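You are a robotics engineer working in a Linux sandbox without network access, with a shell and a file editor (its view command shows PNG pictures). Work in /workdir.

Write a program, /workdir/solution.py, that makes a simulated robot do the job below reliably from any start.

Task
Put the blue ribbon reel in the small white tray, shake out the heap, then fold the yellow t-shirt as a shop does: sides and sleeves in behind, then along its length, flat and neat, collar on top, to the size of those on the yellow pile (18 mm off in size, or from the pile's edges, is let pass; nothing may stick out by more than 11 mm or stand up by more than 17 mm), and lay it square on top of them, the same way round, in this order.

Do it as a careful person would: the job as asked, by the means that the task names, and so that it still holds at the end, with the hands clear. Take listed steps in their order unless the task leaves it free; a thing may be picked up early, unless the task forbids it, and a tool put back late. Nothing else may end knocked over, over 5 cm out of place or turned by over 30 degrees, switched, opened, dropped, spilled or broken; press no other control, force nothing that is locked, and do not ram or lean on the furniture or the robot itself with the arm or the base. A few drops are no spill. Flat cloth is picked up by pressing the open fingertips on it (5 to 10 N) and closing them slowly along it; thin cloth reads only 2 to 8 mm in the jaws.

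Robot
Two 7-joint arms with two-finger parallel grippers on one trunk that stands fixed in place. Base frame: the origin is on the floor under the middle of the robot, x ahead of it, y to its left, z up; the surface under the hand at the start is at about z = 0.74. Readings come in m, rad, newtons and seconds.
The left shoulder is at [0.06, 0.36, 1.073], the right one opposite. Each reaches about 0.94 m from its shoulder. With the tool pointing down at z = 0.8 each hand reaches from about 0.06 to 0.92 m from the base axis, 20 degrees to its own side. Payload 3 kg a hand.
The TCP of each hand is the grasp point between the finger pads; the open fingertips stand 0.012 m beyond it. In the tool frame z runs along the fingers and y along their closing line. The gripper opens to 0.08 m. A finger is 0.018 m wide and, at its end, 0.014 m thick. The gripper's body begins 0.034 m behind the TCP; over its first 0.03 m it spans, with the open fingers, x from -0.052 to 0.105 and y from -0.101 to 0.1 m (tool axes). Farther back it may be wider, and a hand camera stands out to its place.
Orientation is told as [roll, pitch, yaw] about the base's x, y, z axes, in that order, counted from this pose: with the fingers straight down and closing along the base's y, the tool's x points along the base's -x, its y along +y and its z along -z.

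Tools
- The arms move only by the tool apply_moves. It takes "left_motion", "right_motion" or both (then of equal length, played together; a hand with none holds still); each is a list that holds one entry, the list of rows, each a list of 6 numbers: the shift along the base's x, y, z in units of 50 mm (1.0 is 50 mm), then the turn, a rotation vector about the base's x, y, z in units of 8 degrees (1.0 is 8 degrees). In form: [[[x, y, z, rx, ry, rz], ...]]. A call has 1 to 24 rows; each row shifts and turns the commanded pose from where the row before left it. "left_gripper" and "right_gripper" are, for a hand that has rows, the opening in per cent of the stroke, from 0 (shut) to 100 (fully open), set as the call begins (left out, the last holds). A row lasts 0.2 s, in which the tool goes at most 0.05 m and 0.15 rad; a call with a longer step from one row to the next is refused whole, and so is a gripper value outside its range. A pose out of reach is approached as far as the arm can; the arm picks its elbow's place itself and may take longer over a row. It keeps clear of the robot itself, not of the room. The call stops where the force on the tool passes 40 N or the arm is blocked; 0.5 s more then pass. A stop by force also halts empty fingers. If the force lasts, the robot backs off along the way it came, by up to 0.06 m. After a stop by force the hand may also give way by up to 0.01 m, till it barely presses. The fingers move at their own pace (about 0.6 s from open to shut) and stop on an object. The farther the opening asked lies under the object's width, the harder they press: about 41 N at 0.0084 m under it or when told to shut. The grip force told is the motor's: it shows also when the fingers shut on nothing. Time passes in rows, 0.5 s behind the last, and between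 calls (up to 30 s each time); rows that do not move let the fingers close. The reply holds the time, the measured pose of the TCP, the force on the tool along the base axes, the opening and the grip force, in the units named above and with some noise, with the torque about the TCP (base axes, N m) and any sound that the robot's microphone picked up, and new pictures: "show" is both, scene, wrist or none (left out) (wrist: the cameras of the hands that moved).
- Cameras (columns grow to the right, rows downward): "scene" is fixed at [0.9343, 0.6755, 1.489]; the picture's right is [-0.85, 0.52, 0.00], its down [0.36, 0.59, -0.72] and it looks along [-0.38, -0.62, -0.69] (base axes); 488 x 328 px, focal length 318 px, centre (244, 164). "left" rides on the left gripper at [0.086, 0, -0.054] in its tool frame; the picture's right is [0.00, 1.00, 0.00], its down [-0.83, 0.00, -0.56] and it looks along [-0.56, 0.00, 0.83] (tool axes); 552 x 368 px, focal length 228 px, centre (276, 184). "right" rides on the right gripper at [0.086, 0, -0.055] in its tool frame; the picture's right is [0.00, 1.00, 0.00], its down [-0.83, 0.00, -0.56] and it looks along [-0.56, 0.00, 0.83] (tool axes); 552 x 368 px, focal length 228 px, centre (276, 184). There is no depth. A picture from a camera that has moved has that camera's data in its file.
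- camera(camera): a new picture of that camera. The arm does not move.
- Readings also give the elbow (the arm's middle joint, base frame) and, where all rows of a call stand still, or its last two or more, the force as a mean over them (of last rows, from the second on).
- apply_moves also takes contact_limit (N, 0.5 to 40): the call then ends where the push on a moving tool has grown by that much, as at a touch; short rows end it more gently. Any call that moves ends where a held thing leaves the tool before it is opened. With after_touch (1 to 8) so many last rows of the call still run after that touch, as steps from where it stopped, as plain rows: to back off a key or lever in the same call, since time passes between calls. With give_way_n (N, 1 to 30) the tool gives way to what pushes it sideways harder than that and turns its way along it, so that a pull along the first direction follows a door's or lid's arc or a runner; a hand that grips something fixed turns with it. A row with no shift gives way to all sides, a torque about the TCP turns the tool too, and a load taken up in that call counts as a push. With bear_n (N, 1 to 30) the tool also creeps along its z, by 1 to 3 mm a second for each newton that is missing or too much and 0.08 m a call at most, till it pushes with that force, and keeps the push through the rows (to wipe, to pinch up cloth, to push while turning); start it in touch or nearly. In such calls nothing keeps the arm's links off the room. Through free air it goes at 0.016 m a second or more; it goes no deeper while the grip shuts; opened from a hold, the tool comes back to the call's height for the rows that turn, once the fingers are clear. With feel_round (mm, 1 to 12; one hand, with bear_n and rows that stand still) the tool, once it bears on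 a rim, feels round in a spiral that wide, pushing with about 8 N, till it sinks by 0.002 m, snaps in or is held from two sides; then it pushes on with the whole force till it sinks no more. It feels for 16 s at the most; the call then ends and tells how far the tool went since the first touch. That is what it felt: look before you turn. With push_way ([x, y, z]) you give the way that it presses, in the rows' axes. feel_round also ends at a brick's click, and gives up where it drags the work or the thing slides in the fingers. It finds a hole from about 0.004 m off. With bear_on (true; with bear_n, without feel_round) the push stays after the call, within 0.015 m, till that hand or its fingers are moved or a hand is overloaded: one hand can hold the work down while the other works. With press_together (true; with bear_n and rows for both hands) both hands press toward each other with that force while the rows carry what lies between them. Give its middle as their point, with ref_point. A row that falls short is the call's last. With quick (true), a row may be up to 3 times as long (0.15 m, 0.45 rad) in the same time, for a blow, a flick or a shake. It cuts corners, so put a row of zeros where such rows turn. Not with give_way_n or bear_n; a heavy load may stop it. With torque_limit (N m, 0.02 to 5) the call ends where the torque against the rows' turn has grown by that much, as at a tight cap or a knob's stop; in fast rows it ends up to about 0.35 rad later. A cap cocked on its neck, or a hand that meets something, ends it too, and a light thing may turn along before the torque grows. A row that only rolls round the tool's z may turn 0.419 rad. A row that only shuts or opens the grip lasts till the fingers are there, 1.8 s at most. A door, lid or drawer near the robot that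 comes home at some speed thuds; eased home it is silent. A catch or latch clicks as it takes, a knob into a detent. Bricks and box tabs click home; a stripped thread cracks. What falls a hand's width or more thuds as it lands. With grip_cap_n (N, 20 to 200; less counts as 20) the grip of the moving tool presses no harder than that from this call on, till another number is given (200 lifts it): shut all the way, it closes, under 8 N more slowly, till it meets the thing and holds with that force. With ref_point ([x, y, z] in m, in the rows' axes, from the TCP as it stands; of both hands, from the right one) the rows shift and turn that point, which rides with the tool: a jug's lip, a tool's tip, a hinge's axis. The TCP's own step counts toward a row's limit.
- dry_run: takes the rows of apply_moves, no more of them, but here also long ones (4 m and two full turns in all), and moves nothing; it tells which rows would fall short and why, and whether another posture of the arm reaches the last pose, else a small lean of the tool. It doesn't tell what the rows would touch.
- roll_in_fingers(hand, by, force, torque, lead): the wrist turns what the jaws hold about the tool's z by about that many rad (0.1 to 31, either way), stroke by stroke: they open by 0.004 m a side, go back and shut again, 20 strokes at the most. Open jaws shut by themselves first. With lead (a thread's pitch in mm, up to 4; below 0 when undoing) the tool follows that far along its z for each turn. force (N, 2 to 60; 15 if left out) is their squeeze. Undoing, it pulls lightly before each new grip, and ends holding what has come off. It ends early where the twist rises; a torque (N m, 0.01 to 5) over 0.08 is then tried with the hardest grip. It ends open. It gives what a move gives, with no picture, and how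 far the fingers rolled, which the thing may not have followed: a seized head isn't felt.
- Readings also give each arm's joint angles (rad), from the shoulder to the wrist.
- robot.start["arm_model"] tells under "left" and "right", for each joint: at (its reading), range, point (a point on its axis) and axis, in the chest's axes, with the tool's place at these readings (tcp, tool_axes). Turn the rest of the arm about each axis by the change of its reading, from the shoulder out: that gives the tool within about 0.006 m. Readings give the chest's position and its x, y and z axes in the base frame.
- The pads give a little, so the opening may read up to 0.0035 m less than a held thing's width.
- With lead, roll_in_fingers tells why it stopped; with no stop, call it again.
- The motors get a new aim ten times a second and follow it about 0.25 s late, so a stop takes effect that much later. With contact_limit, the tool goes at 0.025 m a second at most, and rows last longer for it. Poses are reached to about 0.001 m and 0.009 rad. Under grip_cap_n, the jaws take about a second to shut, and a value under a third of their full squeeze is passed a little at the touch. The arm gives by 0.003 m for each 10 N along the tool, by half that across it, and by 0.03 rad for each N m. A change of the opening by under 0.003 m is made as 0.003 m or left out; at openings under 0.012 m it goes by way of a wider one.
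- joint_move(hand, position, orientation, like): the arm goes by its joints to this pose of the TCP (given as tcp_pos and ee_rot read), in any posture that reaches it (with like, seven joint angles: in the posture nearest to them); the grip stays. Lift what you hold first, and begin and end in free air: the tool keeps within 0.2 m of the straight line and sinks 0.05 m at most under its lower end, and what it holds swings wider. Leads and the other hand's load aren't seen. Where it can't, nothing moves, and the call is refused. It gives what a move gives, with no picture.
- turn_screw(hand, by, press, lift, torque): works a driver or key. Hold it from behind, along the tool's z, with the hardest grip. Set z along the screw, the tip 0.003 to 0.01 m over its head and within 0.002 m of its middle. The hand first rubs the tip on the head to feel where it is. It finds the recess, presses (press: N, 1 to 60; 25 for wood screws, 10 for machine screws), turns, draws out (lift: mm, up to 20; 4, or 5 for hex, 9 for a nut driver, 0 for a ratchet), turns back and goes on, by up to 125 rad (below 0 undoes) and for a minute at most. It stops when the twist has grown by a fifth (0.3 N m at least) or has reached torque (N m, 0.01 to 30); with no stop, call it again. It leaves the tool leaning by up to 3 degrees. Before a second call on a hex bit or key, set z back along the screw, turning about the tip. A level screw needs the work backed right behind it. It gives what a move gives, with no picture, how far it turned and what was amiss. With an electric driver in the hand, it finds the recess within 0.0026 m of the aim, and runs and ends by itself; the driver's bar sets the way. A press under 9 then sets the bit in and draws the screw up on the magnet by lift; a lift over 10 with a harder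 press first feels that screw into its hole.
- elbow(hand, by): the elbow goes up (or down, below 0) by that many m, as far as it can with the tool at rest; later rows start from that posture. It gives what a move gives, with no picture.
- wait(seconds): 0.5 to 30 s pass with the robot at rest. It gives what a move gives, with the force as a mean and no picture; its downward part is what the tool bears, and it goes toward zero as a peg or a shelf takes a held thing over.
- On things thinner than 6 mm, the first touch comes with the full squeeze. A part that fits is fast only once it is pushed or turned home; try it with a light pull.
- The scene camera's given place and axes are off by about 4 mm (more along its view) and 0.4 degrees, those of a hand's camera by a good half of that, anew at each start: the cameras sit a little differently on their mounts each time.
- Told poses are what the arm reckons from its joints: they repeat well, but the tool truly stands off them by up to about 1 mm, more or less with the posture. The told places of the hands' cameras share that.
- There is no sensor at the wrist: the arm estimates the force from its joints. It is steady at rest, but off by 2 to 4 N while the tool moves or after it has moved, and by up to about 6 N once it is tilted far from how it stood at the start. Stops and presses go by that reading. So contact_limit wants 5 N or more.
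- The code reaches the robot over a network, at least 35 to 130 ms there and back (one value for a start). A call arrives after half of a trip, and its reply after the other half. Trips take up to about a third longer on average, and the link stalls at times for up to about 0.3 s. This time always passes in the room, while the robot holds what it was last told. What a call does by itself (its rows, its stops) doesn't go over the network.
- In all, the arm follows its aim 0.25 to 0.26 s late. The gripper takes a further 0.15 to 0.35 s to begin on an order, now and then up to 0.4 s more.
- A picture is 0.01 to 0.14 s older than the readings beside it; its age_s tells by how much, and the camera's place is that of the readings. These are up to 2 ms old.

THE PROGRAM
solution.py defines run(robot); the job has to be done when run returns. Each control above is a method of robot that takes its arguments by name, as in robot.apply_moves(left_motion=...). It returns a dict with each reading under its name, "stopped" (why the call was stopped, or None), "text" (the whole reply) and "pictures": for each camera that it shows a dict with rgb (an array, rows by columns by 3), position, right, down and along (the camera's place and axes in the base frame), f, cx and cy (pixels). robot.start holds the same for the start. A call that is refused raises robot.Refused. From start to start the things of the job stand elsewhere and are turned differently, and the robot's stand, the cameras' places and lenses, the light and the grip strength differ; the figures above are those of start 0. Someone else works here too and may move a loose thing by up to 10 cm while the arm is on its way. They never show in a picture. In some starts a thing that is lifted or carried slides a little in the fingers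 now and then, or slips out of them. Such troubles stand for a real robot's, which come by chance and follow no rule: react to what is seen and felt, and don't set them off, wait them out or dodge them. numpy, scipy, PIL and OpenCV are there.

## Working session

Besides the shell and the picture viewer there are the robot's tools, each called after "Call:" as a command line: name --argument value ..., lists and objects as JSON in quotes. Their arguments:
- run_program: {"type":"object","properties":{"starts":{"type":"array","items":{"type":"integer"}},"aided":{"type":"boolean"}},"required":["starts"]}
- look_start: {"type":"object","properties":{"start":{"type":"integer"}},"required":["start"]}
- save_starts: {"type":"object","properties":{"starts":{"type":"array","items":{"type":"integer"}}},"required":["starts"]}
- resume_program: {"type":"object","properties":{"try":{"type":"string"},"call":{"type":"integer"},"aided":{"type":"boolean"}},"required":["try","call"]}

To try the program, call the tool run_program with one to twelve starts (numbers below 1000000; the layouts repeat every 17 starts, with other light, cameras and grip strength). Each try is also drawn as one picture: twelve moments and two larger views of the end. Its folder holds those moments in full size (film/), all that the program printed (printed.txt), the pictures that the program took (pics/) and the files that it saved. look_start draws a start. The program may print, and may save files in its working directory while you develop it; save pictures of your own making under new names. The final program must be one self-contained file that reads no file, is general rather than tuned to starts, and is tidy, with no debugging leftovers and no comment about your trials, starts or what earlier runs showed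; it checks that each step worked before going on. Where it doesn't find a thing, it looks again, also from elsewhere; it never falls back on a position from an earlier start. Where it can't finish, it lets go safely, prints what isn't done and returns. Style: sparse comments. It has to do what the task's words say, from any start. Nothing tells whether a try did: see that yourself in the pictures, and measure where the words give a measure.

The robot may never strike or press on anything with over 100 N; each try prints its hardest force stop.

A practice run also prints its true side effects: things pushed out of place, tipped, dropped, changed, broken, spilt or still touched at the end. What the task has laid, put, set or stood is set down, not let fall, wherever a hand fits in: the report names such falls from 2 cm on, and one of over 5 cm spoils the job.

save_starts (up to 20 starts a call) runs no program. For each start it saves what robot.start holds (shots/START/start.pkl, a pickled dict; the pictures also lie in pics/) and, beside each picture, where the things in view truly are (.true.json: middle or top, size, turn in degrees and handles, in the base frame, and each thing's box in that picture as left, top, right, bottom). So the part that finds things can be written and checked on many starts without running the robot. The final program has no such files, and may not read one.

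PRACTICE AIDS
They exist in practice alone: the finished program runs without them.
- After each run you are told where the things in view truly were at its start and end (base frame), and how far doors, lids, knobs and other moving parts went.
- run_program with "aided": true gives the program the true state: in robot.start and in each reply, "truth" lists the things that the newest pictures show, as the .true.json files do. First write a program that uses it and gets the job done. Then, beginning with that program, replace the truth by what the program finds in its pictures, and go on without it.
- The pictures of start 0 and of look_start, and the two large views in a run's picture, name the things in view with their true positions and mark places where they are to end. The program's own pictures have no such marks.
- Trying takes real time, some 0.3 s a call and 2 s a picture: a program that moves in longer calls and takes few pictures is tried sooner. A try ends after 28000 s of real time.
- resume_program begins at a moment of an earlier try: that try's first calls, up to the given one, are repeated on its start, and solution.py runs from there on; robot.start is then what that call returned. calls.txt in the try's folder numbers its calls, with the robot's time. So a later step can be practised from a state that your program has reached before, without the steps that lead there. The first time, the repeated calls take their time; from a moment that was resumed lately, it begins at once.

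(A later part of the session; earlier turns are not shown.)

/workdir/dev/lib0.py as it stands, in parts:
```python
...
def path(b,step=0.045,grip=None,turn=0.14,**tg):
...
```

View /tmp/b.png

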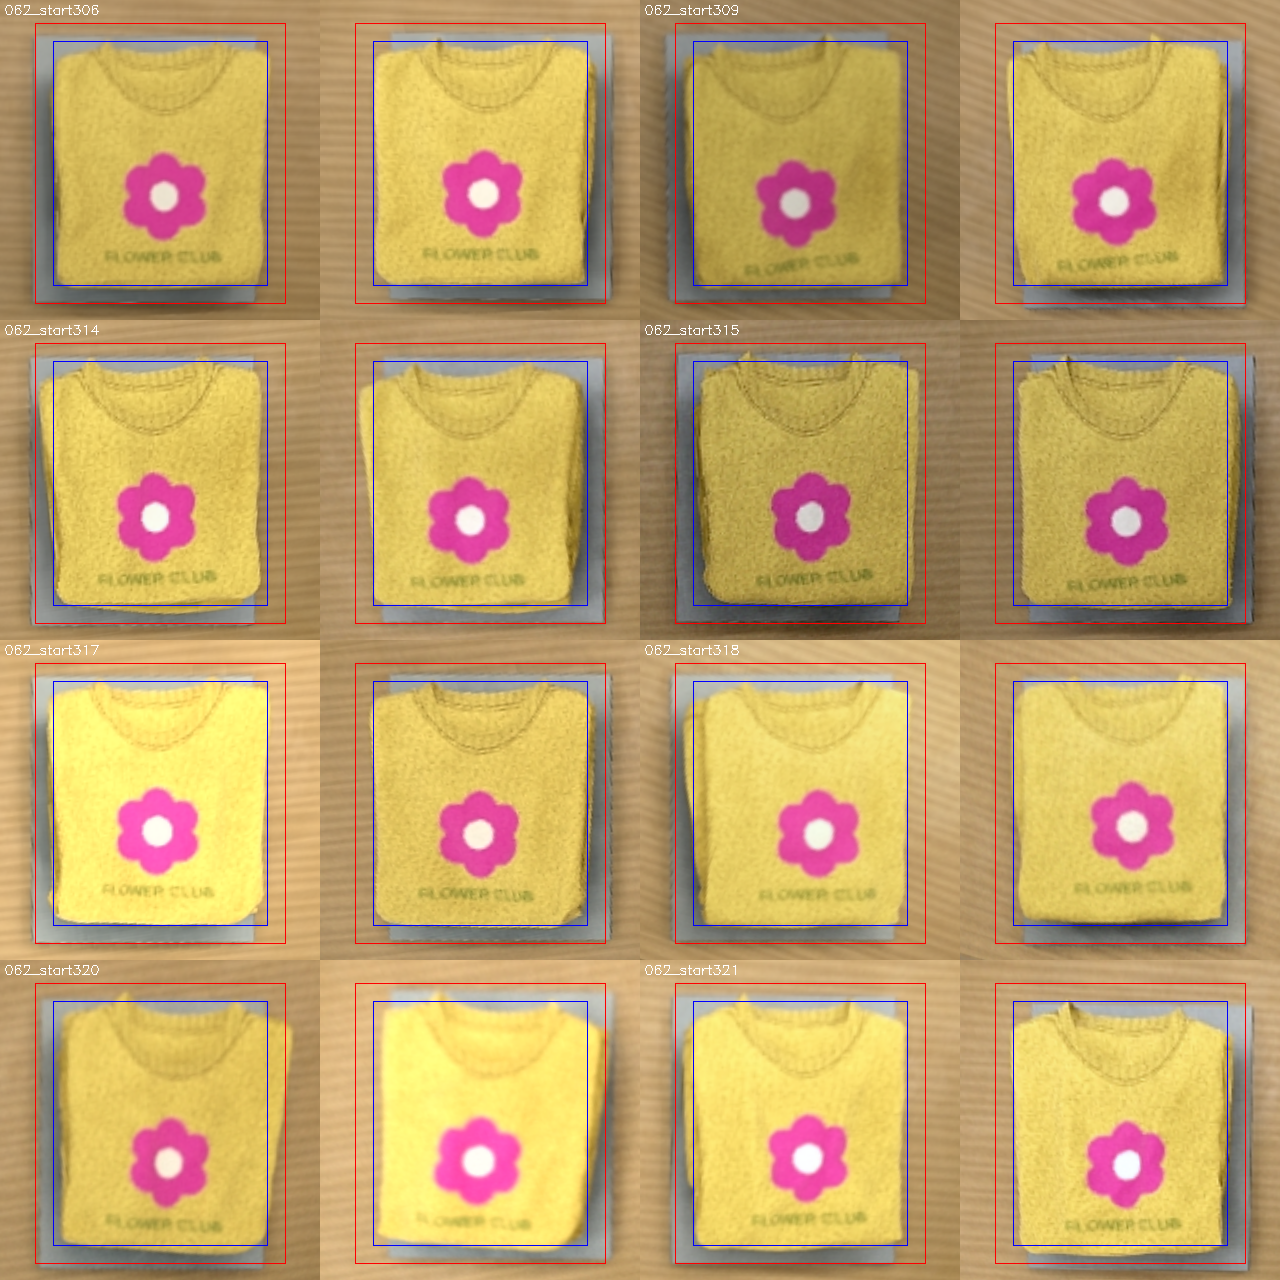

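View /tmp/a.png

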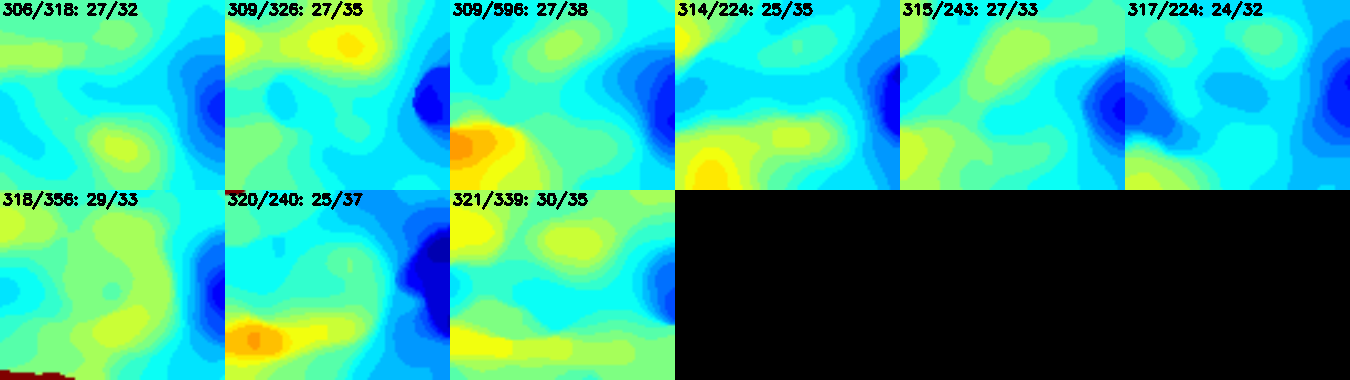

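```bash
cd /workdir; sed -n 116,214p src/d_bench.py; ls runs/062_start306/pics/*.png | head -24; python3 - <<'E'
import glob,os,cv2,numpy as np
fs=sorted(glob.glob('/workdir/runs/062_start306/pics/*right.png'),key=lambda f:int(os.path.basename(f).split('_')[0]))[1:16]
ims=[]
for f in fs:
    im=cv2.resize(cv2.imread(f),(400,267)); cv2.putText(im,os.path.basename(f),(4,16),0,0.5,(255,255,255),1); ims.append(im)
cv2.imwrite('/tmp/a.png',np.vstack([np.hstack(ims[i:i+5]) for i in range(0,15,5)]))
E
```

```text
class Reel:
    hand = "right"

    def __init__(self, bench):
        self.bench, self.arms = bench, bench.arms

    def seen_in(self, picture, region):
        """Where the reel stands, on the pile or on the table; None if it is not seen."""
        on_pile = painted(corners(self.bench.pile, 0.007))
        found = [(find_reel(picture, z + REEL_HEIGHT, region & part), z)
                 for z, part in ((PILE_TOP, on_pile), (TABLE, ~grown(on_pile, 0.02)))]
        (point, score), z = max(found, key=lambda item: item[0][1])
        return at(point, z) if score > 0.35 else None

    def in_tray(self, picture):
        inside = painted(corners(self.bench.tray, -0.02))
        return find_reel(picture, TRAY_FLOOR + REEL_HEIGHT, inside)[1] > 0.35

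    def over(self, point, lean, height):
        rotation = turned(bearing(from_shoulder(self.hand, point)), lean)
        return {self.hand: (point + rotation.apply(UP) * height, rotation)}

    def pick(self, reel, lean):
        arms, hand = self.arms, self.hand
        for height in (0.13, 0.05, 0.05, 0.05):
            arms.move(self.over(reel + 0.015 * UP, lean, height), grip=100)
            seen = self.seen_in(arms.picture(hand), length(GRID - reel[:2]) < 0.16)
            if seen is None:
                raise Trouble("the reel was lost from sight")
            moved, reel = length(seen - reel), seen
            if height < 0.1 and moved < 0.01:
                break
        arms.move(*[self.over(reel + 0.015 * UP, lean, height) for height in (0.03, 0)], step=0.025)
        arms.grip([hand], 0)
        self.check_grip()
        return reel

    def held(self):
        return 0.018 < self.arms.gap(self.hand) < 0.056

    def check_grip(self):
        if not self.held():
            raise Trouble("the reel is not in the hand")

    def set_down(self, point, lean):
        arms, hand = self.arms, self.hand
        arms.move(*[self.over(point + 0.035 * UP, lean, height) for height in (0.025, 0)], step=0.025)
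        arms.play({hand: [np.r_[-0.004 * UP, 0, 0, 0]] * 7}, contact_limit=5)
        arms.grip([hand], 80)
        arms.move(self.over(point + 0.015 * UP, lean, 0.16))

    def put(self, lean):
        arms, hand, bench = self.arms, self.hand, self.bench
        arms.rise([hand], 0.89)
        for _ in range(4):
            arms.move(self.over(at(bench.tray.centre, TRAY_FLOOR + 0.015), lean, 0.14))
            self.check_grip()
            bench.tray = find_tray(arms.picture(hand), length(GRID - bench.tray.centre) < 0.25, True) or bench.tray
            arms.move(self.over(at(bench.tray.centre, TRAY_FLOOR + 0.015), lean, 0.06))
            self.check_grip()
            view = Map(arms.picture(hand), TABLE + 0.016, held=True)
            if view.grey[view.seen & painted(corners(bench.tray, -0.012))].mean() > 0.8:
                return self.set_down(at(bench.tray.centre, TRAY_FLOOR), lean)
        raise Trouble("the tray was lost from sight")

    def put_back(self, point, lean):
        with suppress(Trouble):
            self.arms.rise([self.hand], 0.89)
            self.arms.move(self.over(point, lean, 0.14))
            self.set_down(point, lean)

    def move_to_tray(self):
        bench, hand = self.bench, self.hand
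        pictures = bench.survey()
        for _ in range(5):
            bench.look_for_tray(pictures)
            if any(map(self.in_tray, pictures)):
                return
            found = [self.seen_in(picture, bench.top(-0.03)) for picture in pictures]
            reel = next((point for point in found if point is not None), None)
            try:
                if reel is None:
                    raise Trouble("the reel was not found")
                goal = self.over(at(bench.tray.centre, TABLE + 0.02), np.arange(19), 0)[hand]
                lean = np.argmin(np.maximum(strain(hand, *goal), 0.97))
                bench.park(other(hand))
                reel = self.pick(reel, lean)
                self.put(lean)
                if self.in_tray(self.arms.picture(hand)):
                    return
            except Trouble as trouble:
                print("Trying the reel again:", trouble)
                self.arms.grip([hand], None, 6)
                if self.held():
                    self.put_back(reel, lean)
            pictures = bench.views(-0.1, 0.28)
            bench.note_pile(pictures, bench.mat)
        raise Trouble("the reel did not get into the tray")

runs/062_start306/pics/000_left.png
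runs/062_start306/pics/000_right.png
runs/062_start306/pics/000_scene.png
runs/062_start306/pics/003_left.png
runs/062_start306/pics/004_right.png
runs/062_start306/pics/008_right.png
runs/062_start306/pics/011_right.png
runs/062_start306/pics/016_left.png
runs/062_start306/pics/017_right.png
runs/062_start306/pics/021_right.png
runs/062_start306/pics/023_right.png
runs/062_start306/pics/032_left.png
runs/062_start306/pics/033_right.png
runs/062_start306/pics/037_right.png
runs/062_start306/pics/039_right.png
runs/062_start306/pics/045_right.png
runs/062_start306/pics/047_right.png
runs/062_start306/pics/053_right.png
runs/062_start306/pics/056_left.png
runs/062_start306/pics/057_right.png
runs/062_start306/pics/068_left.png
runs/062_start306/pics/069_right.png
runs/062_start306/pics/073_left.png
runs/062_start306/pics/074_right.png
```

View /tmp/a.png

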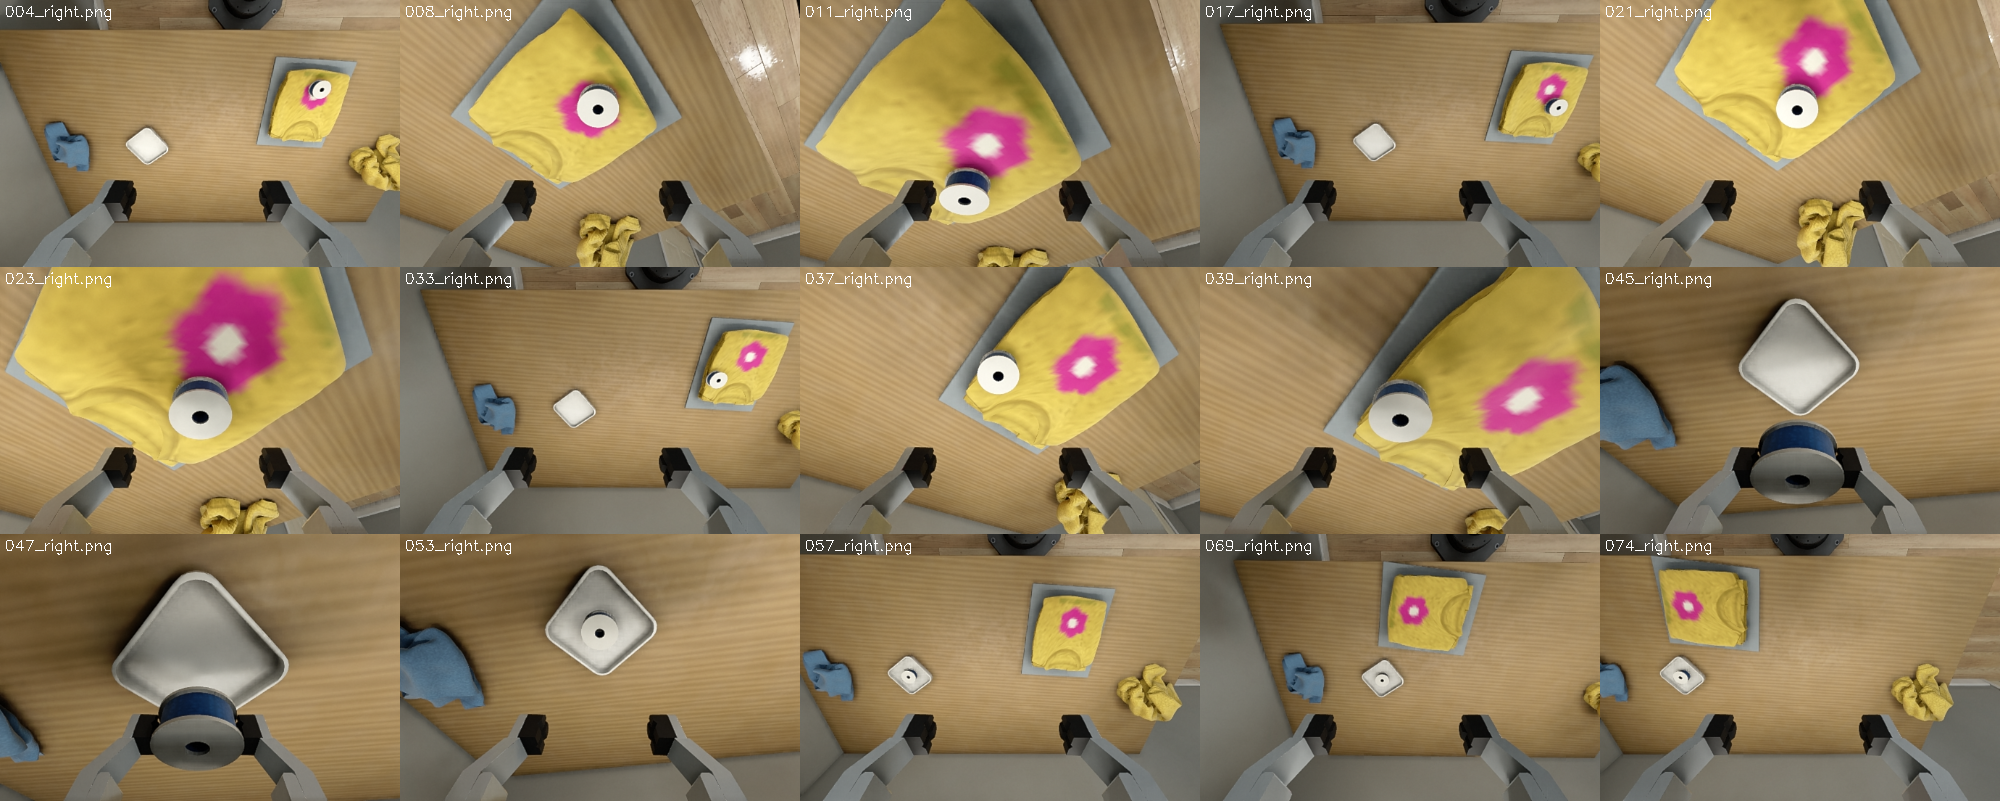

